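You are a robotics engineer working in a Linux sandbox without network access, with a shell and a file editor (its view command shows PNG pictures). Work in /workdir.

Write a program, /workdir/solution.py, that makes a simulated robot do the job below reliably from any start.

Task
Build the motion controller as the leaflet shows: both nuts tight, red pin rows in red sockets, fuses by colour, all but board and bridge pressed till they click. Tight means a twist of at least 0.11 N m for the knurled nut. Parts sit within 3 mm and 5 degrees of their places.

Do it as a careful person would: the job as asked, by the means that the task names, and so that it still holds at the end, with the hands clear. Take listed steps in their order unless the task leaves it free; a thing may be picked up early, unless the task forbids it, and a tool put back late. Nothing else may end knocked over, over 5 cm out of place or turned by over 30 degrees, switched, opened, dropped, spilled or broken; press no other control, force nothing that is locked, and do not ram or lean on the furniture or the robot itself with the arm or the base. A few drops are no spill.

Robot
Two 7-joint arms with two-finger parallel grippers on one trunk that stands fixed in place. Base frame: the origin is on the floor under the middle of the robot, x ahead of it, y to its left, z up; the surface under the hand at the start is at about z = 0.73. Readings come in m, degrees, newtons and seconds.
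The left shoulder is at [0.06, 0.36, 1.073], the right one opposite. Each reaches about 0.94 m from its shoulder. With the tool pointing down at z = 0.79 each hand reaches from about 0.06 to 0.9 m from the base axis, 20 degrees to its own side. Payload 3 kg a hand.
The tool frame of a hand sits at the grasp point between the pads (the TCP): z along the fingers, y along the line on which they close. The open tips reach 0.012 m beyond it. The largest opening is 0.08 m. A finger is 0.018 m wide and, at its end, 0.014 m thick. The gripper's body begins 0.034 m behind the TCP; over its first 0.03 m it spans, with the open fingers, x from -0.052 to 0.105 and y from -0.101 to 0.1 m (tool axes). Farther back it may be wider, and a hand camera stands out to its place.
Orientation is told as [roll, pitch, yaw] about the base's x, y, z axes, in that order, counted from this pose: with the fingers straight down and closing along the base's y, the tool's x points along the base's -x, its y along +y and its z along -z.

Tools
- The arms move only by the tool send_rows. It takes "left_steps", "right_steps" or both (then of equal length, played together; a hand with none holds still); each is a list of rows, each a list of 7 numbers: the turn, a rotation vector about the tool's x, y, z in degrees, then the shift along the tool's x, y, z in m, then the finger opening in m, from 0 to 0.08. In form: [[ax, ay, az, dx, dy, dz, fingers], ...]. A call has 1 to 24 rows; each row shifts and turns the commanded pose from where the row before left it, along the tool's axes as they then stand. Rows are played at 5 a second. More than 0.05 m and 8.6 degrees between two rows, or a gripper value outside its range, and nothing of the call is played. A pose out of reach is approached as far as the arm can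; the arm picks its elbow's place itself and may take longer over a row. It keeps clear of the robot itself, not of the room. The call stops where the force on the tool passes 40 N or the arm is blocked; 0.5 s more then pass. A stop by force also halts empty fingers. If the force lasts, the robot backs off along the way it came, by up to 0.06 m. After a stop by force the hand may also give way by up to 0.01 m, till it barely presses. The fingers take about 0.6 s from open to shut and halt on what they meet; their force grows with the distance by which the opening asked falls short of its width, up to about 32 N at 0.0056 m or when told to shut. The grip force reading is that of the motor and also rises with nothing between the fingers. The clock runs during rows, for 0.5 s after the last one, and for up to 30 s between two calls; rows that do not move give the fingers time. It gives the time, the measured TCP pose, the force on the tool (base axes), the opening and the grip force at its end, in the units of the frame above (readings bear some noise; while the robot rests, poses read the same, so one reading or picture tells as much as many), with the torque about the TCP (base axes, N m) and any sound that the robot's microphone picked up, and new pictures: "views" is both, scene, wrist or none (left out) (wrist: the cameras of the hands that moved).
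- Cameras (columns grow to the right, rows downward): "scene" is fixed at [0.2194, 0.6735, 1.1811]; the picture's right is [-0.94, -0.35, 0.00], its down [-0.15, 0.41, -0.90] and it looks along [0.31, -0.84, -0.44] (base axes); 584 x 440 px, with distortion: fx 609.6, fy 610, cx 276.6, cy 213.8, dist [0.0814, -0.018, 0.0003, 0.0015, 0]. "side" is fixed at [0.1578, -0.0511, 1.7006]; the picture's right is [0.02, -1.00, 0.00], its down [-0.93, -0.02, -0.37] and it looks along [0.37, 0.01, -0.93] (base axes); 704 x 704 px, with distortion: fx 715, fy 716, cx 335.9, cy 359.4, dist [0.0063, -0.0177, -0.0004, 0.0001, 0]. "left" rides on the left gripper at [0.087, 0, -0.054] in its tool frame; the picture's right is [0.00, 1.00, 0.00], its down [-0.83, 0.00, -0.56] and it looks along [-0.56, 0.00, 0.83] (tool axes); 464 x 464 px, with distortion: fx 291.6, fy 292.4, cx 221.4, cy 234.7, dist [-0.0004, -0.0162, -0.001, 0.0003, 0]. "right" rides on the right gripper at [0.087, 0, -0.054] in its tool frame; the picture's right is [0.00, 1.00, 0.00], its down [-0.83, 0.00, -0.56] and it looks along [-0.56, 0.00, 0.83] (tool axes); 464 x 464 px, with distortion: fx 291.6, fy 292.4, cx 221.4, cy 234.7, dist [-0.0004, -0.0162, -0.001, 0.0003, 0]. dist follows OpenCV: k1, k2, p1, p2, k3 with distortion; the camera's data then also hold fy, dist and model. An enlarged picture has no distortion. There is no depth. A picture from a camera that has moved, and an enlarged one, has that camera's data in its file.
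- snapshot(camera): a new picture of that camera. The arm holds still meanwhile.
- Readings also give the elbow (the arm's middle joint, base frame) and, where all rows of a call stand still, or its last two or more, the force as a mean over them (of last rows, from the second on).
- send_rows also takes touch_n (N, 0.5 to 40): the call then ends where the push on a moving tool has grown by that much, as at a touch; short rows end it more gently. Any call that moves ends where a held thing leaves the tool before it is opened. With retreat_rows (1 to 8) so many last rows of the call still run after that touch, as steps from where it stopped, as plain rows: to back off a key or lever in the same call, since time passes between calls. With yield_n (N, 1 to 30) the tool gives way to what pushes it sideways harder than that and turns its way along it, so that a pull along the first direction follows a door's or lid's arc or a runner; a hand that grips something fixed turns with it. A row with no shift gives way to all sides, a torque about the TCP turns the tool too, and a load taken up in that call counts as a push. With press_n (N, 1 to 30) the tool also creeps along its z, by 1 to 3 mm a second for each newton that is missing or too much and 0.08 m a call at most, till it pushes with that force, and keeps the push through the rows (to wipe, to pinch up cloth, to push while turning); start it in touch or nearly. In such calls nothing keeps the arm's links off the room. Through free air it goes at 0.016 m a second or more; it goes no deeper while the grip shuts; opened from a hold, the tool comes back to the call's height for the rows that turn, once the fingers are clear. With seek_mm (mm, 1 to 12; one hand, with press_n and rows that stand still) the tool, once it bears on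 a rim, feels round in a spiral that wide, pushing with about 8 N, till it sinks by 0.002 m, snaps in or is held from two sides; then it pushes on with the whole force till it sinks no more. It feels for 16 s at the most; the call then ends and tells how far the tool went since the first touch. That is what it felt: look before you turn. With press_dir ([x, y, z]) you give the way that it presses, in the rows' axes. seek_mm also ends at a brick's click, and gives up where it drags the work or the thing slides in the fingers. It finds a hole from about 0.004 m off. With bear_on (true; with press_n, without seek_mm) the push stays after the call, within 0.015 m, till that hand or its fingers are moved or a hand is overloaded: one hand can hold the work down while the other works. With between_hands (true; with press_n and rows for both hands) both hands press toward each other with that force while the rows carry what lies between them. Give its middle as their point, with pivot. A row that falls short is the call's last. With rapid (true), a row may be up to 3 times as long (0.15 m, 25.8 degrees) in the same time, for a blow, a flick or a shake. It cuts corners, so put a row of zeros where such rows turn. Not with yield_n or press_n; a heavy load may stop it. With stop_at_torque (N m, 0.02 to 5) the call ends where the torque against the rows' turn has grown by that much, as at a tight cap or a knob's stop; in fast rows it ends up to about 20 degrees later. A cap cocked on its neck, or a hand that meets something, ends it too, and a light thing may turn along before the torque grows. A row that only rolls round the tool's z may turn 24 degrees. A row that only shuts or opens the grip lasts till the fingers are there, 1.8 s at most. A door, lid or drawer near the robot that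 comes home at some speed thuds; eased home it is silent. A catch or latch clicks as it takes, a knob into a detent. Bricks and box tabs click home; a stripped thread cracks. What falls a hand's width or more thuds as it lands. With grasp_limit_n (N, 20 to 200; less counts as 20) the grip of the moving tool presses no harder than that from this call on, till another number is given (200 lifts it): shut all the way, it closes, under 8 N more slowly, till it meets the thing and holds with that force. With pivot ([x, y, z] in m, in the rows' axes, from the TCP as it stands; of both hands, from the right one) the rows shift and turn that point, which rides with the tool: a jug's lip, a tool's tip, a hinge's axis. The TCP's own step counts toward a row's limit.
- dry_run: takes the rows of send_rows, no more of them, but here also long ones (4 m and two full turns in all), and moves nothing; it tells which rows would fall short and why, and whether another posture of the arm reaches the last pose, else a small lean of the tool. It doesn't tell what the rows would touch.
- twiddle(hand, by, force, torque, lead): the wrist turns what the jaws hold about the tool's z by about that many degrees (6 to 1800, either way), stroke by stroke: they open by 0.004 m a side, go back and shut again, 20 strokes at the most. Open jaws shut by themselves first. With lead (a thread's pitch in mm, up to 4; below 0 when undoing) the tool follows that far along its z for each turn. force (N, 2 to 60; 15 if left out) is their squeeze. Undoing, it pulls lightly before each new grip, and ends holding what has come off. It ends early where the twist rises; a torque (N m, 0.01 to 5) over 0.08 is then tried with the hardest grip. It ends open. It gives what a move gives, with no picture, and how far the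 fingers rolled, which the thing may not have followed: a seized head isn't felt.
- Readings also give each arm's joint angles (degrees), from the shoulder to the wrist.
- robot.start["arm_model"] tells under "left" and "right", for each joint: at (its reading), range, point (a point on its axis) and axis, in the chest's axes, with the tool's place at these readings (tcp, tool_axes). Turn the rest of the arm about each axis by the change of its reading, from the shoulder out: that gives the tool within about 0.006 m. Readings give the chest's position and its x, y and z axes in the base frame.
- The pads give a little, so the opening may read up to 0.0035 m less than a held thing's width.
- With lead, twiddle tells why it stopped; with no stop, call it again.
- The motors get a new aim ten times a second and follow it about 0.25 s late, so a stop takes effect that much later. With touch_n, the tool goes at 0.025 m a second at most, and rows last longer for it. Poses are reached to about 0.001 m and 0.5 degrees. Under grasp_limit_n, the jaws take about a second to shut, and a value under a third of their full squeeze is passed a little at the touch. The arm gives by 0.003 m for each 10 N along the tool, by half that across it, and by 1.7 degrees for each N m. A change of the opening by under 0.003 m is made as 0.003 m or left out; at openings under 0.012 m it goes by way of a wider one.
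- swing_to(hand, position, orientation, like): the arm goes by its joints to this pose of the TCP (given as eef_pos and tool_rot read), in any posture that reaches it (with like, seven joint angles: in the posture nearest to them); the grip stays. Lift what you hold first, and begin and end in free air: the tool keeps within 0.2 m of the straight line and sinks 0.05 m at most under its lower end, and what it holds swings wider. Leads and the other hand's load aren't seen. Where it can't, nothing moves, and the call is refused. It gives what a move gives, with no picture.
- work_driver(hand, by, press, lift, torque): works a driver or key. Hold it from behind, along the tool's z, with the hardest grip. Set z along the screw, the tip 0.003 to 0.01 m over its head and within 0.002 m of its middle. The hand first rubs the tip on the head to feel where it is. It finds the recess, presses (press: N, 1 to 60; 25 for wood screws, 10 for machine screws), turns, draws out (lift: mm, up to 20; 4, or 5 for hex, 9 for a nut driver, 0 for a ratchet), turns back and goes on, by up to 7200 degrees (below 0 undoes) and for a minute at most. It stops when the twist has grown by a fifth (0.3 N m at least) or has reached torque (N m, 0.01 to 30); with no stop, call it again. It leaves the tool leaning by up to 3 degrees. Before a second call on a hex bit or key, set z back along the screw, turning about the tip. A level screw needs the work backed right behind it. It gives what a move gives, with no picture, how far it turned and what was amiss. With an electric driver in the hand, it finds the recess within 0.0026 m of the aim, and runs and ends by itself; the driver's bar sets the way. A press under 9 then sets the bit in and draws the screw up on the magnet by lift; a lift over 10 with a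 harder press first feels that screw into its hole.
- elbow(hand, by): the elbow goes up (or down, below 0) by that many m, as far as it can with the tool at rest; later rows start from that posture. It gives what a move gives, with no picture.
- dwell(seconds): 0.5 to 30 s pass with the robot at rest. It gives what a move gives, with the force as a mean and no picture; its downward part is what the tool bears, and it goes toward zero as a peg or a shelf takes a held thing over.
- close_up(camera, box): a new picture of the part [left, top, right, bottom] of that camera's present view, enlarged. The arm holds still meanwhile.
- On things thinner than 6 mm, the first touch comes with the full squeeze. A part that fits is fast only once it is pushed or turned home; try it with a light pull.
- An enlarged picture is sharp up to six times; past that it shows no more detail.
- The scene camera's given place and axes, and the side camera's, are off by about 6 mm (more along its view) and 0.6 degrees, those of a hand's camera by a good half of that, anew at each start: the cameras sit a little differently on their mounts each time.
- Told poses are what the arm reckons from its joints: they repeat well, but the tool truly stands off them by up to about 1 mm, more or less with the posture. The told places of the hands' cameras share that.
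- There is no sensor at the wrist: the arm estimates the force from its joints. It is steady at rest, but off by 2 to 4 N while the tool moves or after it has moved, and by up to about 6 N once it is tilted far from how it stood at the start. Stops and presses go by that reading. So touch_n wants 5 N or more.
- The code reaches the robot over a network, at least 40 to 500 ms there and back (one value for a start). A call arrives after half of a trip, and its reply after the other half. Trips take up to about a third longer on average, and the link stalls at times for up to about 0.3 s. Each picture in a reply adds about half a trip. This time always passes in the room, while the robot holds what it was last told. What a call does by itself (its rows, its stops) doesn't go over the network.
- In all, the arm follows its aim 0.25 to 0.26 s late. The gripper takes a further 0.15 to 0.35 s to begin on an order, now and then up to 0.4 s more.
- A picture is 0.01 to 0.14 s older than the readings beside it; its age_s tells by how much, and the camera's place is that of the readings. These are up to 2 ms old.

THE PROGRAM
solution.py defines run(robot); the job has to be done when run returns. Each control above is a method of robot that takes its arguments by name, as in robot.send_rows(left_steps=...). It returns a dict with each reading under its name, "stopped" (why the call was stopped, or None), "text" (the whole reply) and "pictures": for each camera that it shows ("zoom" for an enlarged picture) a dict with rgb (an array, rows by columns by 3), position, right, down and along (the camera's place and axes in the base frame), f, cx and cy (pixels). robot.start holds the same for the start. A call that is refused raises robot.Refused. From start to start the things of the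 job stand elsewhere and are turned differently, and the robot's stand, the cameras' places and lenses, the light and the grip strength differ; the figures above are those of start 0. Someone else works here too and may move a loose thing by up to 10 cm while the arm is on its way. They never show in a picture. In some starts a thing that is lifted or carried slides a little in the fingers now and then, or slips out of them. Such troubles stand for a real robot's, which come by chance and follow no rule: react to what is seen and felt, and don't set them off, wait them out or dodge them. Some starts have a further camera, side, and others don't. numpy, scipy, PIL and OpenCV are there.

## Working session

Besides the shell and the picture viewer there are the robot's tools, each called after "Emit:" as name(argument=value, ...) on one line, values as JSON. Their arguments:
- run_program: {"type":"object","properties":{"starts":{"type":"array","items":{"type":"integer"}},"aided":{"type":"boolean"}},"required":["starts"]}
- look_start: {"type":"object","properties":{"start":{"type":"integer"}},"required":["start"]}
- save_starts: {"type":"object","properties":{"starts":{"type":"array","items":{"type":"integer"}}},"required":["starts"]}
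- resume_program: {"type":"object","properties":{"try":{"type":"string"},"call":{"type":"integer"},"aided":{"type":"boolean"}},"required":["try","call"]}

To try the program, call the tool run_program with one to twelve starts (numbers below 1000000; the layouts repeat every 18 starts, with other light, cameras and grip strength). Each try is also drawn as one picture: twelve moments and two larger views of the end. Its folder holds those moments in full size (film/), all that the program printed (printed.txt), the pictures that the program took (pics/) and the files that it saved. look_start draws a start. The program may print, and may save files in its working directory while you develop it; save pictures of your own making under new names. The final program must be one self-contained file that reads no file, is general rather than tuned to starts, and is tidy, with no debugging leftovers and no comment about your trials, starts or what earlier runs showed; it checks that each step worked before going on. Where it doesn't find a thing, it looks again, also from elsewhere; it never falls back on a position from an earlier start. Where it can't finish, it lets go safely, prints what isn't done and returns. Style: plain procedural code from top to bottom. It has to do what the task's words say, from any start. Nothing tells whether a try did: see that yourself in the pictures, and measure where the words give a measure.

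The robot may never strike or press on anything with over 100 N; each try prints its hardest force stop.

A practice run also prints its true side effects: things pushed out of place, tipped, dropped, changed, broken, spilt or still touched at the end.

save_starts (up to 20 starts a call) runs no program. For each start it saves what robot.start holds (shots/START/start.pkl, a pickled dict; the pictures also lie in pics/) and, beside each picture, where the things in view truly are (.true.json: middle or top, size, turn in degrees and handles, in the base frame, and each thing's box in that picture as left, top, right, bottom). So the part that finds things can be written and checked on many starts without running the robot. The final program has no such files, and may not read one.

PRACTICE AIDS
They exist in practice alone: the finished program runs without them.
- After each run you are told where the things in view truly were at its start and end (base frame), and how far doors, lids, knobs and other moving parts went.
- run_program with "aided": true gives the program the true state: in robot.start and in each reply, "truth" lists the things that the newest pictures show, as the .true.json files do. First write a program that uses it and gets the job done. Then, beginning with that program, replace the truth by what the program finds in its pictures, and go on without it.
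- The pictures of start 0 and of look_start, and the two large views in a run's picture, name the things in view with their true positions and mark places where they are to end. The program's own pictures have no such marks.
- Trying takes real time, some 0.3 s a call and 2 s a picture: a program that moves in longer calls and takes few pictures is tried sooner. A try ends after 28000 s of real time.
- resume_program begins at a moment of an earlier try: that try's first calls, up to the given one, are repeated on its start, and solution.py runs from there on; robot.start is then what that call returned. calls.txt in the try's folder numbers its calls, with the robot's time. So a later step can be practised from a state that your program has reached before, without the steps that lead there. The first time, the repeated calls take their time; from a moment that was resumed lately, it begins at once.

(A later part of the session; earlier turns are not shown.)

```bash
cd /workdir && cat src/i_measure.py
```

```text
# ---------------------------------------------------------------------------------------------
# Measuring parts from near by
# ---------------------------------------------------------------------------------------------

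# Scores above which no other way of lying need be tried, a part is surely measured, and it is taken to be
# where it is expected.
CLEAR, SURE, LIKELY = 0.75, 0.42, 0.3


def joined():
    """The power supply and all that is seated on it."""
    return [thing for thing in things if thing["seated"] or thing["kind"] == "power supply"]


def scene_round(thing, hand):
    """What may hide the thing or lie behind it: the fingers and the things near it."""
    centre = centre_of(thing["kind"], thing["pose"])
    own = joined() if thing["kind"] == "controller" else [thing]
    near = [other for other in things if all(other is not one for one in own) and not other["lost"]
            and np.linalg.norm(centre_of(other["kind"], other["pose"]) - centre)
            < 0.04 + (size_of(other["kind"]) + size_of(thing["kind"])) / 2]
    hands = [one for one in HANDS if one == hand or np.linalg.norm(arms[one]["at"][:3, 3] - centre) < 0.1]
    return [fingers_seen(one) for one in hands] + [(MODELS[other["kind"]], other["pose"]) for other in near]


def spun(kind, place, rotation):
    """The pose after a turn, given in the base frame, about the part's middle."""
    centre = centre_of(kind, place)
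    return pose(centre) @ rotation @ pose(-centre) @ place


def nearest_twin(kind, place, expected):
    return min((place @ twin for twin in twins(kind)), key=lambda one: apart(one, expected)[1])


def identify(pictures, thing, hand, candidates, radius, slack, axes=None, normal=(0, 0, 1), tries=2, windows=()):
    """The pose, at or near the first or another candidate, that fits the pictures best: (pose, score, merit)."""
    model, others = MODELS[thing["kind"]], scene_round(thing, hand)
    detail = 130 if thing["kind"] in LARGE else 50
    matches = match_colours(pictures[-1], model, candidates, radius, others, normal, detail) if radius else []
    ranks = np.argsort([-match[0] for match in matches])
    fits = []
    for guess in candidates[:1] + [matches[index][2] for rank, index in enumerate(ranks) if rank < tries or index == 0]:
        place, edges = fit_pose(pictures, model, guess, slack, others, axes, windows=(*windows, 8, 6, 4, 2.5, 1.5))
        colours = match_colours(pictures[-1], model, [place], 0, others, normal, detail)[0][1]
        expected = apart(place, candidates[0])[1] < 45
        fits.append((place, edges * np.clip(0.75 + colours, 0.4, 1), edges + colours / 2 + 0.04 * expected))
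    return max(fits, key=lambda fit: fit[2])


def right_way_round(pictures, thing, hand, place):
    """The pose, or its half turn if the part's colours clearly fit that better."""
    if thing["kind"] in (*SYMMETRY, *LARGE):
        return place
    model, others = MODELS[thing["kind"]], scene_round(thing, hand)
    shares = [[match[1] for match in match_colours(picture, model, [place, place @ HALF_TURN], 0, others, detail=50)]
              for picture in pictures]
    return place @ HALF_TURN if np.diff(np.sum(shares, 0)) > 0.05 else place


def measure_loose(hand, thing, earlier=()):
    """The pose of a part that rests on the table, and the pictures; None if it isn't where it was."""
    kind, place = thing["kind"], thing["pose"]
    reach = 0.003 if earlier else 0.012
    pictures = [*earlier, look_at(hand, outline(kind, place), reach + 0.003)]
    round_part = SYMMETRY.get(kind) == 15 and abs(place[2, 2]) > 0.9
    turns = (0,) if earlier or round_part else (0, 2, -2, 4, -4, 6, -6, 8, -8) if kind in LARGE else range(0, 360, 10)
    candidates = [spun(kind, place, turn("z", angle)) for angle in turns]
    place, score, _ = identify(pictures, thing, hand, candidates, reach, (3, 3, 0.5, 0.6, 0.6, 6))
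    return (right_way_round(pictures, thing, hand, place) if score > LIKELY else None), pictures


def stand_over(point, height, yaw):
    """Takes a free hand to where its camera looks down at the point, leaning if it has to; gives the hand."""
    height = max(height, ceiling(obstacles()) + 0.04 - point[2])
    room = padded(airspace(), 5 * MM)
    turns = itertools.product((0, 40, -40, 80, -80, 120, -120), (0, -15, -30, -45), (0, -15, -30))
    for spin, roll, pitch in sorted(turns, key=lambda angles: np.abs(angles) @ (1, 2, 2)):
        tool = pose(point) @ turn("x", roll) @ turn("y", pitch) @ hand_pose((0, 0, height), yaw + spin)
        tool = tool @ shift(z=min(headroom(tool, tool_lumps(WIDEST), obstacles()) / tool[2, 2], 0))
        for hand in HANDS if point[1] < 0.05 else HANDS[::-1]:
            around = np.vstack([room, PARKED_ARM[OTHER[hand]]])
            found = not arms[hand]["thing"] and access(hand, tool, WIDEST, around, [tool])
            if found:
                park(OTHER[hand])
                swing(hand, tool, found[1], WIDEST)
                return hand
    raise Trouble("no hand can look at that place")


def explained(picture, thing):
    """The picture with all that the other things account for counted as background, like the table."""
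    cells = np.indices((picture["size"] // 2,) * 2).T
    scene = [(MODELS[other["kind"]], other["pose"]) for other in things if other is not thing and not other["lost"]]
    met = np.maximum(cast(picture, cells.reshape(-1, 2) * 2 + 0.5, scene)[3], 0).reshape(cells.shape[:2])
    met = cv2.resize(np.uint8(met), picture["open"].shape, interpolation=cv2.INTER_NEAREST)
    shares = dict(zip(COLOURS, picture["shares"]))
    # The blue fuse has more green in it than the board.
    shares["navy"] = shares["navy"] * (picture["smooth"][..., 1] < 1.27 * picture["smooth"][..., 0])
    shares["any"] = np.max([shares[colour] for colour in ("grey", "black", "navy")], 0)
    margin = np.ones((1 + 2 * int(1 + MM * picture["f"] / (picture["pose"][2, 3] - state["table"])),) * 2, np.uint8)
    background = np.max([cv2.dilate(np.uint8(met == index), margin) * shares[COLOURS[index]]
                         for index in np.unique(met)], 0)
    return dict(picture, shares=np.concatenate([background[None], picture["shares"][1:]]))


def strays(kind, pictures, low, high, step):
    """Points between two corners at which two pictures show this kind's colour, the likeliest first."""
    points = np.stack(np.meshgrid(*map(np.arange, low, high, [step] * 3), indexing="ij"), -1)
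    colour = COLOURS.index(KINDS[kind][1])
    votes = [values_at(picture, evidence(picture, colour, *np.array([(0, 0), picture["open"].shape])), points)
             for picture in pictures]
    score = ndimage.gaussian_filter(np.maximum(np.sort(votes, 0)[-2], 0), size_of(kind) / 7 / step, mode="constant")
    peaks = (score == ndimage.maximum_filter(score, int(size_of(kind) / step))) & (score > 0.08)
    return list(points[peaks][np.argsort(-score[peaks])])


def attitudes(kind):
    """Turns, evenly spread, in which a part may come to lie on other things."""
    tilts, step = ((0, 12), 8) if kind in LARGE else (np.arange(0, 181, 22.5), 24)
    return [turn("z", yaw) @ turn("y", tilt) @ turn("z", spin - yaw) for tilt in tilts
            for yaw in np.linspace(0, 360, 1 + int(15 * np.sin(np.radians(tilt))), endpoint=False)
            for spin in range(0, SYMMETRY.get(kind, 360), step)]


def crossing(kind, pictures, places):
    """The pose at which a part is seen in each picture as it is at that picture's own pose for it."""
    centres = [centre_of(kind, place) for place in places]
    ways = [unit(centre - picture["pose"][:3, 3]) for centre, picture in zip(centres, pictures)]
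    planes = [np.eye(3) - np.outer(way, way) for way in ways]
    point = np.linalg.solve(sum(planes), sum(plane @ centre for plane, centre in zip(planes, centres)))
    return pose(point - centres[0]) @ places[0]


def match_freely(kind, pictures, centre):
    """The poses near the centre, in any attitude, whose colours fit the pictures best."""
    model, size = MODELS[kind], size_of(kind)
    candidates = [pose(centre) @ attitude @ pose(-middle_of(model)) for attitude in attitudes(kind)]
    for radius, angle in ((size / 4, 12), (size / 12, 8), (size / 16, 5), (size / 16, 3), (size / 16, 0)):
        views = [match_colours(picture, model, candidates, radius, normal=picture["pose"][:3, 2], detail=44)
                 for picture in pictures]
        best = []
        for matches in sorted(zip(*views), key=lambda matches: -sum(match[0] for match in matches)):
            if len(best) < 10 and all(apart(nearest_twin(kind, matches[0][2], one), one)[1] > 20 for one in best):
                best.append(crossing(kind, pictures, [match[2] for match in matches]))
        angle /= 2 if kind in LARGE else 1
        candidates = best + [spun(kind, place, turn(axis, way * angle))
                             for place in best for axis in "xyz" for way in (-1, 1)]
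    return best


def turned_over(kind, place):
    """Poses that fill about the same room, with the part the other way up."""
    middle = middle_of(MODELS[kind])
    return [place @ pose(middle + (0, 0, height * MM)) @ turn(axis, 180) @ pose(-middle)
            for axis in "xy" for height in (-4, 0, 4) if kind not in LARGE]


def is_exposed(pictures, thing, hand, place):
    """Whether a good part of the thing would show at this pose, rather than lie behind or in other things."""
    points, others = moved(place, MODELS[thing["kind"]]["corners"]), scene_round(thing, hand)
    shown = [cast(picture, project(picture, points), others)[0] > moved(inverse(picture["pose"]), points)[:, 2] - MM
             for picture in pictures]
    return np.mean(shown) > 0.45 and points[:, 2].min() > state["table"] - 4 * MM


def grounded(thing, place):
    """The pose set down on the table, where nothing else bears the part: pictures tell heights less well."""
    gap = lowest_point(thing["kind"], place) - state["table"]
    lumps = placed(raised(place, -gap), BULK[thing["kind"]])
    return raised(place, -gap) if gap < 0 or (gap < 4 * MM and clearance(lumps, obstacles(thing)[1:]) > 0) else place


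def measure_anew(thing, guess):
    """Looks from two sides at a part that may lie in any way near this pose; says whether it is there."""
    kind, centre = thing["kind"], centre_of(thing["kind"], guess)
    pictures = []
    for yaw in (-35, 35):
        hand = stand_over(centre, 0.2 if kind in LARGE else 0.07, yaw)
        pictures.append(explained(look_at(hand, outline(kind, guess), 0.006 + size_of(kind) / 4), thing))
    groups = [[guess]] + [rest_poses(kind, centre, lying) for lying in WAYS_TO_LIE[kind]]
    if kind in FUSES:
        held = [rack["pose"] @ seat for rack in all_of("rack") for seat in RACK_SEATS]
        groups += [[place] for place in held if np.linalg.norm(place[:3, 3] - centre) < 0.025]
    before, thing["pose"] = thing["pose"], guess
    fits = [identify(pictures, thing, hand, group, 0.012, (3, 3, 3, 8, 8, 8)) for group in groups]
    if max(fit[1] for fit in fits) < CLEAR:
        reach = 0.01 + size_of(kind) / 2
        for point in strays(kind, pictures, centre - reach, centre + reach, reach / 15)[:1]:
            fits += [identify(pictures, thing, hand, [place], 0, (3, 3, 3, 8, 8, 8), windows=(20, 14, 10))
                     for place in match_freely(kind, pictures, point)]
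    fits += [identify(pictures, thing, hand, [place], 0, (3, 3, 3, 8, 8, 8), windows=(20, 14, 10))
             for place in turned_over(kind, max(fits, key=lambda fit: fit[2])[0])]
    fits = [fit for fit in fits if is_exposed(pictures, thing, hand, fit[0])] + [(guess, 0, -1)]
    place, score, _ = max(fits, key=lambda fit: fit[2] + 0.04 * (fit[0][2, :3] @ guess[2, :3]))
    thing["pose"] = grounded(thing, right_way_round(pictures, thing, hand, place)) if score > SURE else before
    return score > SURE


def find_again(thing):
    """Looks for a part that isn't as it was: where it should be, round about, and all over the table."""
    kind, centre = thing["kind"], centre_of(thing["kind"], thing["pose"])
    thing["lost"] = True
    for offset in (None, (0, 0), (0.03, 0.07)):
        if offset == (0, 0):
            find_controller()
        pictures = tour(offset) if offset else [
            picture for yaw in (-40, 40) for picture in overview(stand_over(centre - (0.05, 0, 0), 0.24, yaw))]
        cover_room(pictures)
        points = strays(kind, [explained(picture, thing) for picture in pictures[::3]],
                        (state["front"] - 0.05, -0.6, state["table"]), (0.95, 0.4, state["table"] + 0.12), 0.004)
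        cover_things(pictures, thing)
        guesses = [place for score, place in search(kind, pictures, WAYS_TO_LIE[kind])[:3] if score > 0.2]
        guesses[1:1] = [pose(point - centre) @ thing["pose"] for point in points[:2]]
        for guess in guesses + ([] if offset else [thing["pose"]]):
            if measure_anew(thing, guess):
                thing["lost"] = False
                return
    raise Trouble(f"the {kind} can't be found")


def look_again(thing):
    """Finds out how a part has come to lie."""
    if not measure_anew(thing, thing["pose"]):
        find_again(thing)


def measure_held(hand, across=None):
    """Finds how the part sits in the fingers; says whether it is there.

    A picture from the side, whose pose is given in the tool's frame, makes this more exact.
    """
    arm = arms[hand]
    thing = arm["thing"]
    picture = look_at(hand, outline(thing["kind"], arm["at"] @ arm["held"]), 0.008)
    tool, axes = arm["at"], arm["at"][:3, :3]
    thing["pose"] = tool @ arm["held"]
    angles = (0, 3, -3) if thing["kind"] in LARGE else (0, 7, -7, 15, -15) + (25, -25, 35, -35, 50, -50) * bool(across)
    candidates = [spun(thing["kind"], thing["pose"], pose(rotation=axes) @ turn("y", angle) @ pose(rotation=axes.T))
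                  for angle in angles]
    if across:
        pictures = [picture, dict(across, pose=tool @ across["pose"])]
        fit = identify(pictures, thing, hand, candidates, 0.01, (3, 0.3, 3, 1, 8, 1), axes, axes[:, 1])
    else:
        kept = identify([picture], thing, hand, candidates, 0, (0.3, 0.3, 0.7, 1, 1, 1), axes)
        slid = identify([picture], thing, hand, candidates, 0.007, (0.5, 0.3, 3, 1, 4, 1), axes, axes[:, 0])
        # A fuse that is held by its faces is seen edge on, which tells little.
        doubt = 0.3 if arm["width"] < 6 * MM else 0.1
        fit = slid if slid[2] > kept[2] + doubt or kept[1] <= LIKELY else kept
    found = fit[1] > (SURE if across else LIKELY)
    if found:
        thing["pose"], arm["held"] = fit[0], inverse(tool) @ fit[0]
    return found


def look_across(hand):
    """The other hand's camera measures the held part from the side, against the fingers that hold it."""
    other, arm = OTHER[hand], arms[hand]
    thing = arm["thing"]
    views = [turn("z", side) @ shift(z=0.012) @ turn("x", 100) @ turn("z", roll) @ shift(z=-0.17) @ inverse(MOUNT)
             for side in (0, 180) for roll in range(0, 360, 30)]
    views = [view for view in views if clearance(placed(view, hand_lumps(WIDEST)), hand_lumps(0.04)) > 0.025]
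    for view in sorted(views, key=lambda view: -view[2, 2]):
        meeting = find_meeting(hand, dict(pose=np.eye(4)), dict(pose=view @ shift(z=BACK)), surroundings())
        if meeting:
            break
    else:
        raise Trouble("the hands can't meet")
    swing(hand, meeting["place"], meeting["angles"][hand])
    swing(other, meeting["place"] @ view, meeting["angles"][other])
    tool = arm["at"]
    points = np.vstack([outline(thing["kind"], tool @ arm["held"]), moved(tool, (0, 0, -0.012))])
    picture = look_at(other, points, 0.009)
    side = np.sign(moved(inverse(tool), picture["pose"][:3, 3])[1])
    back = shift(y=side * (float(reading(hand, "finger_gap")) / 2 + 14.9 * MM))
    fits = [fit_pose([picture], FINGER_BACK, tool @ back @ shift(x * MM, 0, z * MM), (2, 8, 2, 0.3, 0.3, 0.3),
                     axes=tool[:3, :3], windows=(10, 6, 4, 2.5, 1.5)) for x in range(-6, 7, 2) for z in range(-6, 7, 2)]
    seen, share = max(fits, key=lambda fit: fit[1])
    found = share > SURE and measure_held(hand, dict(picture, pose=back @ inverse(seen) @ picture["pose"]))
    park(other)
    if not found:
        check_held(hand)


def controller():
    """What has been built so far, as one thing."""
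    supply, parts = all_of("power supply")[0], [thing for thing in things if thing["seated"]]
    pieces = SHAPES["power supply"][:-len(VENTS) if parts else None]
    pieces += [(colour, moved(inverse(supply["pose"]) @ thing["pose"], points * MM) / MM) for thing in parts
               for colour, points in SHAPES[thing["kind"]] if points[:, 2].max() > 0]
    if len(pieces) != len(MODELS.get("controller", dict(colour=()))["colour"]):
        MODELS["controller"] = make_model(pieces)
    return dict(kind="controller", pose=supply["pose"])


def move_controller(place):
    change = place @ inverse(all_of("power supply")[0]["pose"])
    for thing in joined():
        thing["pose"] = change @ thing["pose"]


def find_controller():
    """Finds the power supply, with what is on it, and which way round it stands: where it was, or round about."""
    for reach, height, spread in ((0.02, 0.17, 6), (0.11, 0.28, 30), (0.11, 0.24, 90)):
        whole, pictures = controller(), []
        for aside in (0.05, -0.05):
            hand = stand_over(whole["pose"][:3, 3] + (-0.03, aside, 0), height, 0)
            pictures.append(look_at(hand, outline("controller", whole["pose"]), reach))
            candidates = [whole["pose"]] + [spun("controller", whole["pose"], turn("z", half + angle))
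                                            for half in (0, 180) for angle in np.arange(-spread, spread + 1, 2)]
            place, score, _ = identify(pictures, whole, hand, candidates, reach, (3, 3, 1, 0.3, 0.3, 2), tries=4)
            if score > SURE:
                whole["pose"], reach, spread = place, 0.02, 2
        if score > SURE:
            return move_controller(place)
    raise Trouble("the power supply can't be found")


def measure_controller(hand, seat, reach):
    """Measures the controller again, with a closer look at a seat; says whether it is where it was."""
    whole = controller()
    pictures = [look_at(hand, outline("controller", whole["pose"]))]
    if reach < 0.002 and not (arms[hand]["thing"] and arms[hand]["thing"]["kind"] in LARGE):
        pictures.append(look_at(hand, moved(seat, SIGNS * (0.028, 0.028, 0.005))))
    place, score, _ = identify(pictures[::-1], whole, hand, [whole["pose"]], reach, (2, 2, 1, 0.2, 0.2, 0.7))
    if score > SURE:
        move_controller(place)
    return score > SURE
```

```bash
cd /workdir && cat src/j_handle.py src/k_seat.py
```

```text
# ---------------------------------------------------------------------------------------------
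# Picking parts up, passing them over and putting them down
# ---------------------------------------------------------------------------------------------

def is_holding(hand, width):
    gap = float(reading(hand, "finger_gap"))
    return max(width - 4.5 * MM, 1.2 * MM) < gap < width + 2 * MM


def check_held(hand, by_sight=True):
    """Makes sure by feel and by sight that the part is in the hand, and measures it there."""
    arm = arms[hand]
    kind = arm["thing"]["kind"]
    if not is_holding(hand, arm["width"]):
        raise Trouble(f"the {kind} has left the hand")
    if by_sight and not measure_held(hand):
        raise Trouble(f"the {kind} is not seen in the hand")


def close_on(hand, thing, place, grip):
    """Shuts the fingers on a part."""
    arm = arms[hand]
    held = inverse(arm["at"]) @ place
    gap = set_fingers(hand, 0)
    width = min(gap + MM, grip["width"]) if grip.get("rough") else grip["width"]
    if not is_holding(hand, width):
        set_fingers(hand, max(opened(grip, PICK_PLAY), gap + SEAT_PLAY))
        back_off(hand)
        raise Trouble(f"the fingers missed the {thing['kind']}")
    # The pads bring the part to their middle and square it up.
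    error = to_vector(held @ grip["pose"]) * (1, 0, 1, 0, 1, 0)
    arm.update(thing=thing, held=from_vector(error) @ inverse(grip["pose"]), width=width)


def let_go(hand, play):
    arm = arms[hand]
    set_fingers(hand, max(opened(arm, play), float(reading(hand, "finger_gap")) + play))
    arm.update(thing=None, held=None)


def back_off(hand, distance=BACK):
    tool = arms[hand]["at"]
    slide(hand, tool @ shift(z=-0.012), tool @ shift(z=-distance), step=0.015)


def is_perched(thing):
    """Whether a loose part lies on another thing."""
    return lowest_point(thing["kind"], thing["pose"]) > state["table"] + 7 * MM


def leave_edge(hand):
    """Takes a small part in from the table's edge before the arm swings with it."""
    arm = arms[hand]
    inward = shift(state["front"] + 0.12 - arm["at"][0, 3]) @ arm["at"]
    if arm["thing"]["kind"] in LARGE or inward[0, 3] < arm["at"][0, 3] + 0.02:
        return
    angles = follow(hand, posture(hand), inward)
    around = np.vstack([airspace(), present_arm(OTHER[hand])])
    if angles is not None and is_clear(hand, angles, around, present_tool(hand), 0.01):
        slide(hand, inward, step=0.02)
        check_held(hand, by_sight=False)


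def pick(thing, way):
    """Takes the part off the table; says False if it lies otherwise than the plan supposed."""
    hand, grip, kind, planned = way["hand"], way["grip"], thing["kind"], thing["pose"]
    state["tried"].append((hand, planned @ grip["pose"]))
    swing(hand, way["start"], way["angles"], opened(grip, PICK_PLAY))
    pictures = ()
    for back in (NEAR, 0.0):
        place, pictures = measure_loose(hand, thing, pictures)
        if place is None:
            slide(hand, way["start"])
            find_again(thing)
            return False
        thing["pose"] = nearest_twin(kind, place, planned)
        tool = thing["pose"] @ grip["pose"]
        if not is_near(thing["pose"], planned, 0.006, 8):
            state["tried"].pop()
            slide(hand, way["start"])
            return False
        if back:
            slide(hand, tool @ shift(z=-back))
    slide(hand, tool, step=0.007, touch_n=8)
    thing["lost"] = True
    close_on(hand, thing, thing["pose"], grip)
    thing["lost"] = False
    # A part that lies among other things may catch on them.
    slide(hand, raised(tool, 0.008), tool @ inverse(planned @ grip["pose"]) @ way["out"], step=0.015,
          touch_n=12 if grip.get("rough") or is_perched(thing) else None)
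    if state["reply"]["stopped"] and arms[hand]["at"][2, 3] < tool[2, 3] + 0.015:
        let_go(hand, SEAT_PLAY)
        back_off(hand)
        thing["lost"] = True
        raise Trouble(f"the {kind} is caught")
    check_held(hand, by_sight=not grip.get("rough"))
    leave_edge(hand)
    return True


def put_down(plan):
    way = plan["drop"]
    hand = way["hand"]
    arm = arms[hand]
    thing = arm["thing"]
    swing(hand, way["out"], follow(hand, way["angles"], way["out"]))
    measure_held(hand)
    tool = plan["release"] @ inverse(arm["held"])
    if not is_near(tool, plan["release"] @ way["grip"]["pose"], 0.006, 10):
        tool = plan["release"] @ way["grip"]["pose"]
    slide(hand, raised(tool, 0.014), step=0.02, touch_n=8)
    slide(hand, raised(tool, -0.002), step=0.002, touch_n=5)
    let_go(hand, PICK_PLAY)
    thing["pose"] = plan["spot"]
    back_off(hand, NEAR)
    slide(hand, tool @ inverse(plan["release"] @ way["grip"]["pose"]) @ way["start"])


def pass_over(giver, taken, meeting):
    """The other hand takes the part out of the giver's fingers."""
    taker, thing = OTHER[giver], arms[giver]["thing"]
    kind = thing["kind"]
    swing(giver, meeting["place"] @ inverse(arms[giver]["held"]), meeting["angles"][giver])
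    check_held(giver)
    given = dict(pose=inverse(arms[giver]["held"]), width=arms[giver]["width"])
    grips = [dict(taken, pose=taken["pose"] @ shift(z=-back * MM)) for back in (0, 1, 2)]
    taken = next((grip for grip in grips if hands_clear(given, grip) > 1.5 * MM), None)
    if taken is None:
        raise Trouble(f"the {kind} sits too deep in the fingers")
    swing(taker, thing["pose"] @ taken["pose"] @ shift(z=-BACK), meeting["angles"][taker], opened(taken, PICK_PLAY))
    pictures = []
    for reach, back in ((0.008, NEAR), (0.003, 0.0)):
        pictures.append(look_at(taker, outline(kind, thing["pose"]), reach + 0.003))
        axes = arms[taker]["at"][:3, :3]
        place, score, _ = identify(pictures, thing, taker, [thing["pose"]], reach, (2, 2, 1.5, 1.5, 1.5, 1.5), axes,
                                   axes[:, 2])
        if score <= LIKELY:
            back_off(taker)
            raise Trouble(f"the {kind} is not seen in the other hand")
        thing["pose"] = place
        slide(taker, place @ taken["pose"] @ shift(z=-back), step=0.015 if back else 0.007, touch_n=None if back else 8)
    close_on(taker, thing, place, taken)
    let_go(giver, PICK_PLAY)
    back_off(giver)
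    if kind in FUSES and is_holding(taker, taken["width"]):
        return look_across(taker)
    park(giver)
    check_held(taker)


def rake(thing, plan):
    """Draws a part over the table with the shut fingers, and looks where it has come to lie."""
    hand = plan["hand"]
    swing(hand, plan["start"], plan["angles"], WIDEST / 2)
    place, _ = measure_loose(hand, thing)
    if place is not None and is_near(nearest_twin(thing["kind"], place, thing["pose"]), thing["pose"], 0.005, 15):
        change = pose(centre_of(thing["kind"], place) - centre_of(thing["kind"], thing["pose"]))
        set_fingers(hand, 0)
        slide(hand, change @ plan["tool"] @ shift(z=-NEAR))
        if not slide(hand, change @ plan["tool"], step=0.005, touch_n=6):
            slide(hand, raised(arms[hand]["at"], MM))
        slide(hand, pose(plan["way"] * RAKE) @ arms[hand]["at"], step=0.005, touch_n=10)
        slide(hand, pose(-plan["way"] * 0.008) @ arms[hand]["at"], raised(arms[hand]["at"], LIFT))
        thing["pose"] = pose(plan["way"] * (RAKE - 0.005)) @ place
    look_again(thing)


def make_way(thing, depth):
    """Frees a part that can't be gripped: moves the one that hems it in, or draws it out. Says if it found a way."""
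    near = neighbours(thing) if depth < 2 else []
    blockers = (other for other in near if ways_to_lift(thing["kind"], thing["pose"], surroundings(thing, other)))
    blocker = next(blockers, None)
    plan = None if blocker else raking_plan(thing)
    if plan:
        rake(thing, plan)
    elif near:
        relocate(blocker or near[0], depth + 1)
    return bool(plan or near)


def relocate(thing, depth=0):
    """Moves a part to where there is a plan for it."""
    kind = thing["kind"]
    for _ in range(5):
        picks = ways_to_lift(kind, thing["pose"], surroundings(thing))
        plan = picks and moving_plan(thing, picks, ways_to_seat(thing, seat_of(last_step(kind))), foreseen(thing))
        if plan and pick(thing, plan["pick"]):
            put_down(plan)
            return look_again(thing)
        if not plan and not make_way(thing, depth):
            break
    thing["lost"] = True
    raise Trouble(f"the {kind} can't be moved")


def make_room():
    """Has a closer look at fuses by the rack, and moves the parts that the growing controller would hem in."""
    for thing in loose_parts():
        lumps = placed(thing["pose"], BULK[thing["kind"]])
        gaps = {kind: clearance(lumps, placed(all_of(kind)[0]["pose"], BULK[kind]), 0.2)
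                for kind in ("rack", "power supply")}
        if thing["kind"] in FUSES and gaps["rack"] < 0.005:
            look_again(thing)
        if gaps["power supply"] < 0.12:
            picks = ways_to_lift(thing["kind"], thing["pose"], foreseen(thing, *loose_parts()))
            if not any(way["cost"] < 6 for way in picks):
                relocate(thing)


def lay_down(hand):
    """Puts the part in the hand on a free spot of the table: flat if it hangs nearly so, else as it hangs."""
    arm = arms[hand]
    thing = arm["thing"]
    picks = [dict(hand=hand, grip=dict(pose=inverse(arm["held"]), width=arm["width"], cost=0), cost=0)]
    hanging = pose(rotation=(FINGERS_DOWN @ arm["held"])[:3, :3])
    flat = ways_to_rest(thing["kind"], hanging)[0]
    plans = ((flat[2, :3] @ hanging[2, :3] > 0.8 and ways_to_lay(thing, picks, flat, most=0.05))
             or ways_to_lay(thing, picks, hanging, most=0.05))
    if not plans:
        raise Trouble(f"there is no room to lay the {thing['kind']} down")
    put_down(plans[0])


def recover():
    """Lays down what the hands still hold, and finds the parts that are astray."""
    for hand, arm in arms.items():
        thing = arm["thing"]
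        if thing is None:
            continue
        if reading(hand, "finger_gap") > 1.2 * MM:
            lay_down(hand)
        else:
            thing["pose"] = resting(thing["kind"], (arm["at"] @ arm["held"])[:2, 3], WAYS_TO_LIE[thing["kind"]][0])
            let_go(hand, PICK_PLAY)
        thing["lost"] = True
    for thing in things:
        if thing["lost"]:
            find_again(thing)


def fetch(step):
    """Gets a part for this step into a hand, in a grip in which it can be seated; gives the way to its seat."""
    kind = STEPS[step][0]
    for thing in loose_parts():
        # A small part that has fallen on another thing is first taken back to the table.
        if thing["kind"] not in LARGE and is_perched(thing):
            relocate(thing)
    for _ in range(8):
        loose = [thing for thing in all_of(kind) if not thing["seated"]]
        endings = ways_to_seat(loose[0], seat_of(step))
        if not endings:
            raise Trouble(f"no hand reaches the seat of the {kind}")
        for thing in loose:
            plan = best_plan(kind, thing["pose"], endings, surroundings(thing))
            if plan:
                break
        else:
            relocate(loose[0])
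            continue
        if pick(thing, plan["pick"]):
            if "meeting" in plan:
                pass_over(plan["pick"]["hand"], plan["taken"], plan["meeting"])
            ending, grip = plan["ending"], plan.get("taken", plan["pick"]["grip"])
            return dict(ending, twin=ending["twin"] @ ending["grip"]["pose"] @ inverse(grip["pose"]))
    raise Trouble(f"the {kind} could not be taken")


# ---------------------------------------------------------------------------------------------
# Seating parts
# ---------------------------------------------------------------------------------------------

# How far above its seat a part begins to meet what it is seated on, and how near it comes once it has entered (mm).
ENTRY = {"board": (12, 1.5), "nut": (10.4, 6.5), "driver": (6, 3.2), "block": (8, 3.5), "radio": (6.7, 3.2),
         "post": (12.3, 4.5), "bridge": (10.3, 1.8), "fan": (6, 3.2), **dict.fromkeys(FUSES, (6.8, 3.5))}
SILENT = ("board", "bridge", "nut")
# How far above its seat a nut takes the thread, and the thread's pitch.
NUT_HEIGHT, PITCH = 4.4 * MM, 0.7 * MM
# The twist (N m) and the angle with which a nut is tried.
TIGHT, TRIAL = 0.13, 30


def height_over(hand, tool):
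    return arms[hand]["at"][2, 3] - tool[2, 3]


def has_clicked():
    return "snap" in state["heard"] or "click" in state["heard"]


def push_down(hand, force, **options):
    arm = arms[hand]
    down = (arm["at"][:3, :3].T @ (0, 0, -1)).tolist()
    rows = {hand + "_steps": [[0.0] * 6 + [arm["opening"]]] * 8}
    settle(hand, state["robot"].send_rows(**rows, press_n=force, press_dir=down, **(options or dict(yield_n=2))))


def bring_over(step, way):
    """Brings the part in the hand just above its seat; gives the tool's pose once it is home, or None if in doubt."""
    hand = way["hand"]
    arm = arms[hand]
    kind, before = arm["thing"]["kind"], arm["held"]
    entry = ENTRY[kind][0] * MM
    stages = ((0.006, entry + 0.006), (0.0, entry + 0.002))
    swing(hand, way["start"], way["angles"])
    if kind == "board":
        # The board hides the power supply from a camera right above it.
        stages = ((0.006, way["start"][2, 3] - (seat_of(step) @ inverse(before))[2, 3]),)
        slide(hand, max((way["start"] @ shift(y=aside) for aside in (0.075, -0.075)),
                        key=lambda tool: clearance(placed(tool, present_tool(hand)), state["room"][1:], 0.3)))
    for reach, height in stages:
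        check_held(hand)
        if not is_near(before, arm["held"], 0.002, 5):
            return None
        if not measure_controller(hand, seat_of(step), reach):
            find_controller()
            return None
        home = seat_of(step) @ way["twin"] @ inverse(arm["held"])
        slide(hand, raised(home, height), step=0.015 if reach else 0.003)
    if kind == "board":
        slide(hand, raised(home, entry + 0.002), step=0.007)
    return home


def lower(hand, home, seeking):
    """Lowers the held part till it touches; once it is in the mouth of its seat, presses it with growing force."""
    kind = arms[hand]["thing"]["kind"]
    entry, entered = np.array(ENTRY[kind]) * MM
    state["heard"] = ""
    depth, step = (NUT_HEIGHT - MM, MM) if kind == "nut" else (-2 * MM, 2 * MM)
    slide(hand, raised(home, depth), step=step, touch_n=5)
    if seeking and height_over(hand, home) > entry - MM:
        push_down(hand, 8, seek_mm=2.5)
    for force in (8, 12) if kind in SILENT else (8, 14, 20, 27):
        if not has_clicked() and (entered if kind in SILENT else -2 * MM) < height_over(hand, home) < entry - MM:
            push_down(hand, force)
    if seeking and kind in SILENT and entered < height_over(hand, home) < entry - MM:
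        push_down(hand, 8, seek_mm=2.5)


def enter(step, way):
    """Puts the part in the hand into its seat, measuring again where it meets a rim."""
    hand = way["hand"]
    arm = arms[hand]
    kind = arm["thing"]["kind"]
    park(OTHER[hand])
    for attempt in range(6):
        if attempt and kind not in LARGE:
            look_across(hand)
        grip = dict(pose=inverse(arm["held"]), width=arm["width"], cost=0)
        tool = seat_of(step) @ way["twin"] @ grip["pose"]
        if not is_near(raised(tool, way["start"][2, 3] - tool[2, 3]), way["start"], 0.008, 10):
            way = (way_to_seat(hand, kind, seat_of(step), grip, surroundings())
                   or way_to_seat(hand, kind, seat_of(step), grip, obstacles()))
            if way is None:
                break
        home = bring_over(step, way)
        if home is None:
            continue
        lower(hand, home, seeking=attempt > 0)
        if kind not in SILENT:
            if has_clicked():
                return
            measure_held(hand)
        height = (arm["at"] @ arm["held"] - seat_of(step))[2, 3]
        if height < ENTRY[kind][1] * MM and is_holding(hand, arm["width"]):
            return
        slide(hand, raised(arm["at"], 0.02))
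    raise Trouble(f"the {kind} does not go into its seat")


def press_on_top(hand, thing):
    """Presses a part that has been let go with the tips of the shut fingers, till it clicks."""
    top = moved(thing["pose"], (0, 0, MODELS[thing["kind"]]["high"][:, 2].max()))
    tool = arms[hand]["at"]
    lowest_tip = moved(tool, (np.clip(-50 * tool[2, 0], -6, 6) * MM, 0, 11.5 * MM))
    tool = pose(top - lowest_tip) @ tool
    set_fingers(hand, 0)
    slide(hand, raised(tool, 0.008))
    slide(hand, raised(tool, -0.002), step=0.002, touch_n=5)
    for force in (12, 18, 24, 30):
        if not has_clicked():
            push_down(hand, force)
    slide(hand, raised(tool, 0.025))
    set_fingers(hand, WIDEST / 3)


def height_seen(hand, thing, slack):
    """How far above its seat the camera sees a part that has been let go; None if it isn't seen there."""
    picture = look_at(hand, outline(thing["kind"], thing["pose"]), 0.006)
    candidates = [raised(thing["pose"], height * MM) for height in (0, 1.5, 3, 4.5)]
    fits = [identify([picture], thing, hand, [place], 0, slack) for place in candidates]
    place, score, _ = max(fits, key=lambda fit: fit[2])
    return place[2, 3] - thing["pose"][2, 3] if score > SURE else None


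def stroke(hand, count):
    """Turns the nut between the fingers by that many strokes."""
    opening = arms[hand]["opening"]
    back = [(-ROLL, opening)] * ROLLS
    rows = back + [(0, opening), (0, 0)] + [(ROLL, 0)] * 2 * ROLLS + [(0, 0), (0, opening)] + back
    steps = [[0, 0, roll, 0, 0, 0, gap] for roll, gap in rows] * count
    settle(hand, state["robot"].send_rows(**{hand + "_steps": steps}))
    if state["reply"]["stopped"]:
        set_fingers(hand, opening)


def is_tight(hand):
    """Whether the nut between the fingers holds against more than the twist that counts as tight."""
    opening = arms[hand]["opening"]
    reply = state["robot"].twiddle(hand=hand, by=TRIAL, force=60, torque=TIGHT)
    settle(hand, reply)
    set_fingers(hand, opening)
    return "torque asked for" in (reply["stopped"] or "")


def tighten(hand, thing, step):
    """Runs the nut down its stud, stroke by stroke, till it is seen to be down and felt to be tight."""
    arm = arms[hand]
    opening = arm["opening"]
    grip = min((raised(top_grips("nut")[0]["pose"] @ side, NUT_HEIGHT) for side in (np.eye(4), HALF_TURN)),
               key=lambda one: apart(seat_of(step) @ one, arm["at"])[1])
    slide(hand, seat_of(step) @ grip)
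    # The twist is tried on the side that is away from the drivers' sockets.
    aside = turn("z", -TRIAL if STEPS[step][1][0, 3] < 0 else 0)
    height = NUT_HEIGHT
    for _ in range(16):
        for _ in range(int(min(height / PITCH * 90 / (ROLL * ROLLS) + 1.5, 4))):
            if not is_near(arm["at"], seat_of(step) @ grip, 0.8 * MM, 5):
                slide(hand, seat_of(step) @ grip)
            stroke(hand, 2)
        measure_controller(hand, seat_of(step), 0.004)
        thing["pose"] = seat_of(step)
        height = height_seen(hand, thing, (0.3, 0.3, 3, 0.2, 0.2, 0.1))
        slide(hand, seat_of(step) @ grip @ aside)
        if height is None:
            gap = set_fingers(hand, 0)
            set_fingers(hand, opening)
            if gap < 10 * MM:
                thing["lost"] = True
                raise Trouble("the nut has left its stud")
        height = max(height or 0, 0)
        if height < 1.2 * MM and is_tight(hand):
            return
    state["undone"].append("the tightening of a nut")


def is_home(hand, thing):
    """Whether a part that has been let go lies on its seat; one that clicks is pressed till it does."""
    if thing["kind"] in LARGE:
        height = height_seen(hand, thing, (0.5, 0.5, 3, 1, 1, 0.5))
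        return height is not None and height < 2 * MM
    if not has_clicked():
        press_on_top(hand, thing)
    return has_clicked()


def seat_part(step, way):
    hand = way["hand"]
    arm = arms[hand]
    thing = arm["thing"]
    kind = thing["kind"]
    enter(step, way)
    let_go(hand, SEAT_PLAY)
    thing.update(pose=seat_of(step), lost=False)
    if kind == "nut":
        tighten(hand, thing, step)
    slide(hand, raised(arm["at"], 0.012), raised(arm["at"], 0.03), step=0.015)
    if kind != "nut" and not is_home(hand, thing):
        thing["lost"] = True
        raise Trouble(f"the {kind} is not home in its seat")
    thing["seated"] = True


# ---------------------------------------------------------------------------------------------
# The job
# ---------------------------------------------------------------------------------------------

def carry_out(step):
    seat_part(step, fetch(step))


def persist(action, *arguments):
    """Tries an action several times, putting things right in between and keeping more or less clear of obstacles.

    A refused call, or a picture that can't be worked out, counts like any other try that did not work.
    """
    for share in (1, 1, 1, 0, 1, 2, 0, 1, 1, 0, 2, 1):
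        state["margin"] = share * MARGIN
        try:
            recover()
            return action(*arguments)
        except (Trouble, state["robot"].Refused, ValueError, cv2.error) as trouble:
            reason = str(trouble)
            print(f"That did not work: {reason}.")
    raise Trouble(reason)


def clear_hands():
    """Lays down what the hands still hold and takes them away from the work."""
    for hand in HANDS:
        for action in (lay_down, park) if arms[hand]["thing"] else (park,):
            try:
                action(hand)
            except (Trouble, state["robot"].Refused) as trouble:
                print(f"While clearing the hands: {trouble}.")
            if arms[hand]["thing"]:
                slide(hand, raised(arms[hand]["at"], state["table"] - arms[hand]["at"][2, 3]), touch_n=5)
                let_go(hand, PICK_PLAY)
                back_off(hand)


def run(robot):
    begin(robot)
    done = 0
    try:
        for action in (survey, find_controller, make_room):
            persist(action)
        for step in range(len(STEPS)):
            persist(carry_out, step)
            done += 1
    except Trouble as trouble:
        print(f"Stopped: {trouble}.")
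    clear_hands()
    undone = state["undone"] + [kind for kind, _ in STEPS[done:]]
    print("Not done: " + ", ".join(undone) + "." if undone else "The motion controller is built.")
```

```bash
cd /workdir && sed -n 68,205p src/c_model.py
```

```text
    local = moved(inverse(picture["pose"]), points)
    return local[..., :2] / np.maximum(local[..., 2:], 1e-4) * picture["f"] + picture["centre"]


def rays(picture, pixels):
    """Directions in the base frame, of length 1 along the camera's axis."""
    flat = (np.asarray(pixels, float) - picture["centre"]) / picture["f"]
    return np.concatenate([flat, np.ones(flat.shape[:-1] + (1,))], -1) @ picture["pose"][:3, :3].T


def on_level(picture, pixels, height):
    ways, eye = rays(picture, pixels), picture["pose"][:3, 3]
    return eye + ways * (height - eye[2]) / np.minimum(ways[..., 2:], -1e-3)


def cast(picture, pixels, scene):
    """For each pixel: the depth, the entry of the scene [(model, pose)], its piece and the colour met."""
    ways = rays(picture, pixels)
    depth = np.full(len(ways), np.inf)
    entry, piece, colour = np.full((3, len(ways)), -1)
    for number, (model, place) in enumerate(scene):
        ends = np.where(SIGNS[None] < 0, model["low"][:, None], model["high"][:, None])
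        outline = project(picture, moved(place, ends))
        low, high = outline.min(1), outline.max(1)
        covered = np.nonzero(((pixels >= low.min(0)) & (pixels <= high.max(0))).all(1))[0]
        if not len(covered):
            continue
        eye, local = moved(inverse(place), picture["pose"][:3, 3]), ways[covered] @ place[:3, :3]
        u, v = pixels[covered].T
        for index, planes in enumerate(model["planes"]):
            near = np.nonzero((u >= low[index, 0]) & (u <= high[index, 0])
                              & (v >= low[index, 1]) & (v <= high[index, 1]))[0]
            if not len(near):
                continue
            slope = planes[:, :3] @ local[near].T + 1e-15
            reach = -(planes[:, :3] @ eye + planes[:, 3])[:, None] / slope
            enter = np.where(slope < 0, reach, -np.inf).max(0)
            hit = (enter > 0) & (enter < np.where(slope > 0, reach, np.inf).min(0)) & (enter < depth[covered[near]])
            rows = covered[near[hit]]
            depth[rows], entry[rows], piece[rows], colour[rows] = enter[hit], number, index, model["colour"][index]
    return depth, entry, piece, colour


def visible_edges(picture, model, place, others, spacing):
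    """Points on those edges of the model that the picture should show, about spacing pixels apart."""
    ends = moved(place, model["corners"])[model["edges"]]
    facing = np.einsum("eki,ei->ek", model["faces"] @ place[:3, :3].T, picture["pose"][:3, 3] - ends[:, 0]) > 0
    crease = facing.all(1) & ((model["faces"][:, 0] * model["faces"][:, 1]).sum(1) < 0.5)
    ahead = (moved(inverse(picture["pose"]), ends)[..., 2] > 0.02).all(1)
    span = np.diff(project(picture, ends), axis=1)[:, 0]
    count = np.round(np.linalg.norm(span, axis=1) / spacing + 0.25).astype(int)
    count = np.minimum(count, 400) * (((facing.sum(1) == 1) | crease) & ahead)
    edge = np.repeat(np.arange(len(ends)), count)
    share = (np.arange(len(edge)) - np.repeat(np.cumsum(count) - count, count) + 0.5) / count[edge]
    points = ends[edge, 0] + share[:, None] * (ends[edge, 1] - ends[edge, 0])
    pixels = project(picture, points)
    keep = ((pixels > 6) & (pixels < picture["size"] - 7)).all(1)
    edge, share, points, pixels = edge[keep], share[keep], points[keep], pixels[keep]
    normal = unit(span[edge])[:, ::-1] * (1, -1)
    met = cast(picture, np.vstack([pixels - normal, pixels + normal]), [(model, place)] + others)
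    depth, entry, piece, colour = (values.reshape(2, -1) for values in met)
    own = (entry == 0) & (piece == model["owner"][edge])
    outer, column = own[0].astype(int), np.arange(len(edge))
    inside, outside = model["colour"][model["owner"][edge]], colour[outer, column]
    behind = depth[outer, column] - moved(inverse(picture["pose"]), points)[:, 2]
    contour = (own.sum(0) == 1) & (behind > -0.5 * MM) & ((inside != outside) | (behind > 2 * MM))
    keep = contour | (own.all(0) & crease[edge])
    return {key: values[keep] for key, values in dict(
        points=moved(inverse(place), points), normal=normal * (2 * outer - 1)[:, None], inside=inside,
        outside=outside, edge=edge, share=share).items()}


def within(values, low, high, soft):
    return np.clip(np.minimum(values - low, high - values) / (2 * soft) + 0.5, 0, 1)


def colour_shares(rgb):
    """For each colour, how well each pixel of a white-balanced picture fits it, from 0 to 255."""
    hue, saturation, value = cv2.split(cv2.cvtColor(cv2.GaussianBlur(rgb, (0, 0), 0.7), cv2.COLOR_RGB2HSV))
    shares = {}
    for name, middle, spread, palest, deepest, darkest in HUES:
        share = (within((hue - middle + 180) % 360 - 180, -spread, spread, 1.5 + spread / 6)
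                 * within(saturation, palest, deepest, 0.04) * within(value, darkest, 999, darkest / 4))
        shares[name] = np.maximum(shares.get(name, 0), share)
    dull = within(saturation, -1, 0.31, 0.04)
    shares["grey"] = dull * within(value, 52, 999, 10)
    shares["black"] = np.maximum(within(value, -99, 30, 6), dull * within(value, -99, 95, 15))
    shares["any"] = 0.5 + 0 * hue
    return np.array([np.uint8(255 * shares[name]) for name in COLOURS])


def develop(shot, place, gains):
    """A picture ready for measuring, taken by a camera at this place."""
    rgb = shot["rgb"].astype(np.float32) * np.float32(gains)
    return dict(pose=place, f=shot["f"], centre=np.array([shot["cx"], shot["cy"]]), size=len(rgb),
                smooth=np.int16(cv2.GaussianBlur(np.sqrt(rgb + 8) * 1000, (0, 0), 0.9)), shares=colour_shares(rgb),
                open=np.ones(rgb.shape[:2], np.uint8))


def wood_gains(rgb):
    """The gains that give the table top its usual colour."""
    pixels = cv2.blur(rgb.astype(np.float32), (5, 5))[::3, ::3].reshape(-1, 3) + 1
    tint = np.log(pixels[:, ::2] / pixels[:, 1:2])
    middle = np.log(WOOD[::2] / WOOD[1])
    for spread in (0.2, 0.12, 0.08, 0.08):
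        wood = (np.linalg.norm(tint - middle, axis=1) < spread) & (pixels[:, 1] > 35) & (pixels[:, 0] < 250)
        if wood.sum() < 200:
            return np.ones(3)
        middle = np.median(tint[wood], 0)
    return WOOD / (np.exp([middle[0], 0, middle[1]]) * np.percentile(pixels[wood, 1], 65))


def evidence(picture, colour, low, high, step=1):
    """How much each cell between low and high speaks for the colour rather than for bare table."""
    field = np.zeros((high - low)[::-1], np.float32)
    first, last = np.clip([low, high], 0, picture["size"] // step)
    if (last > first).all():
        part = np.s_[first[1] * step:last[1] * step, first[0] * step:last[0] * step]
        share, wood = (picture["shares"][index][part] / np.float32(255) for index in (colour, 0))
        value = share * (1 - wood) - (1 - share) * (0.3 + 0.7 * wood) if colour else 2 * (wood - 1)
        (left, top), (right, bottom) = first - low, last - low
        size = int(right - left), int(bottom - top)
        field[top:bottom, left:right] = cv2.resize(value * picture["open"][part], size, interpolation=cv2.INTER_AREA)
    return field


def match_colours(picture, model, candidates, radius, others=(), normal=(0, 0, 1), detail=36, rim=0.0):
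    """Slides each candidate pose in its plane to where the colours fit best: (area, share, pose).

    With a rim, bare table is expected that far round the outline.
    """
    eye = picture["pose"][:3, 3]
    scale = picture["f"] / max(moved(inverse(picture["pose"]) @ candidates[0], middle_of(model))[2], 0.03)
    step = max(1, int(round(np.linalg.norm(model["high"].max(0) - model["low"].min(0)) * scale / detail)))
    reach, rim = int(radius * scale / step) + 1, int(np.ceil(rim * scale / step))
    outlines = np.array([project(picture, moved(place, model["corners"])) for place in candidates])
    outlines = np.clip(outlines, -picture["size"], 2 * picture["size"]) / step
    lows, highs = np.int64(np.floor(outlines.min(1))) - rim, np.int64(np.ceil(outlines.max(1))) + 1 + rim
```

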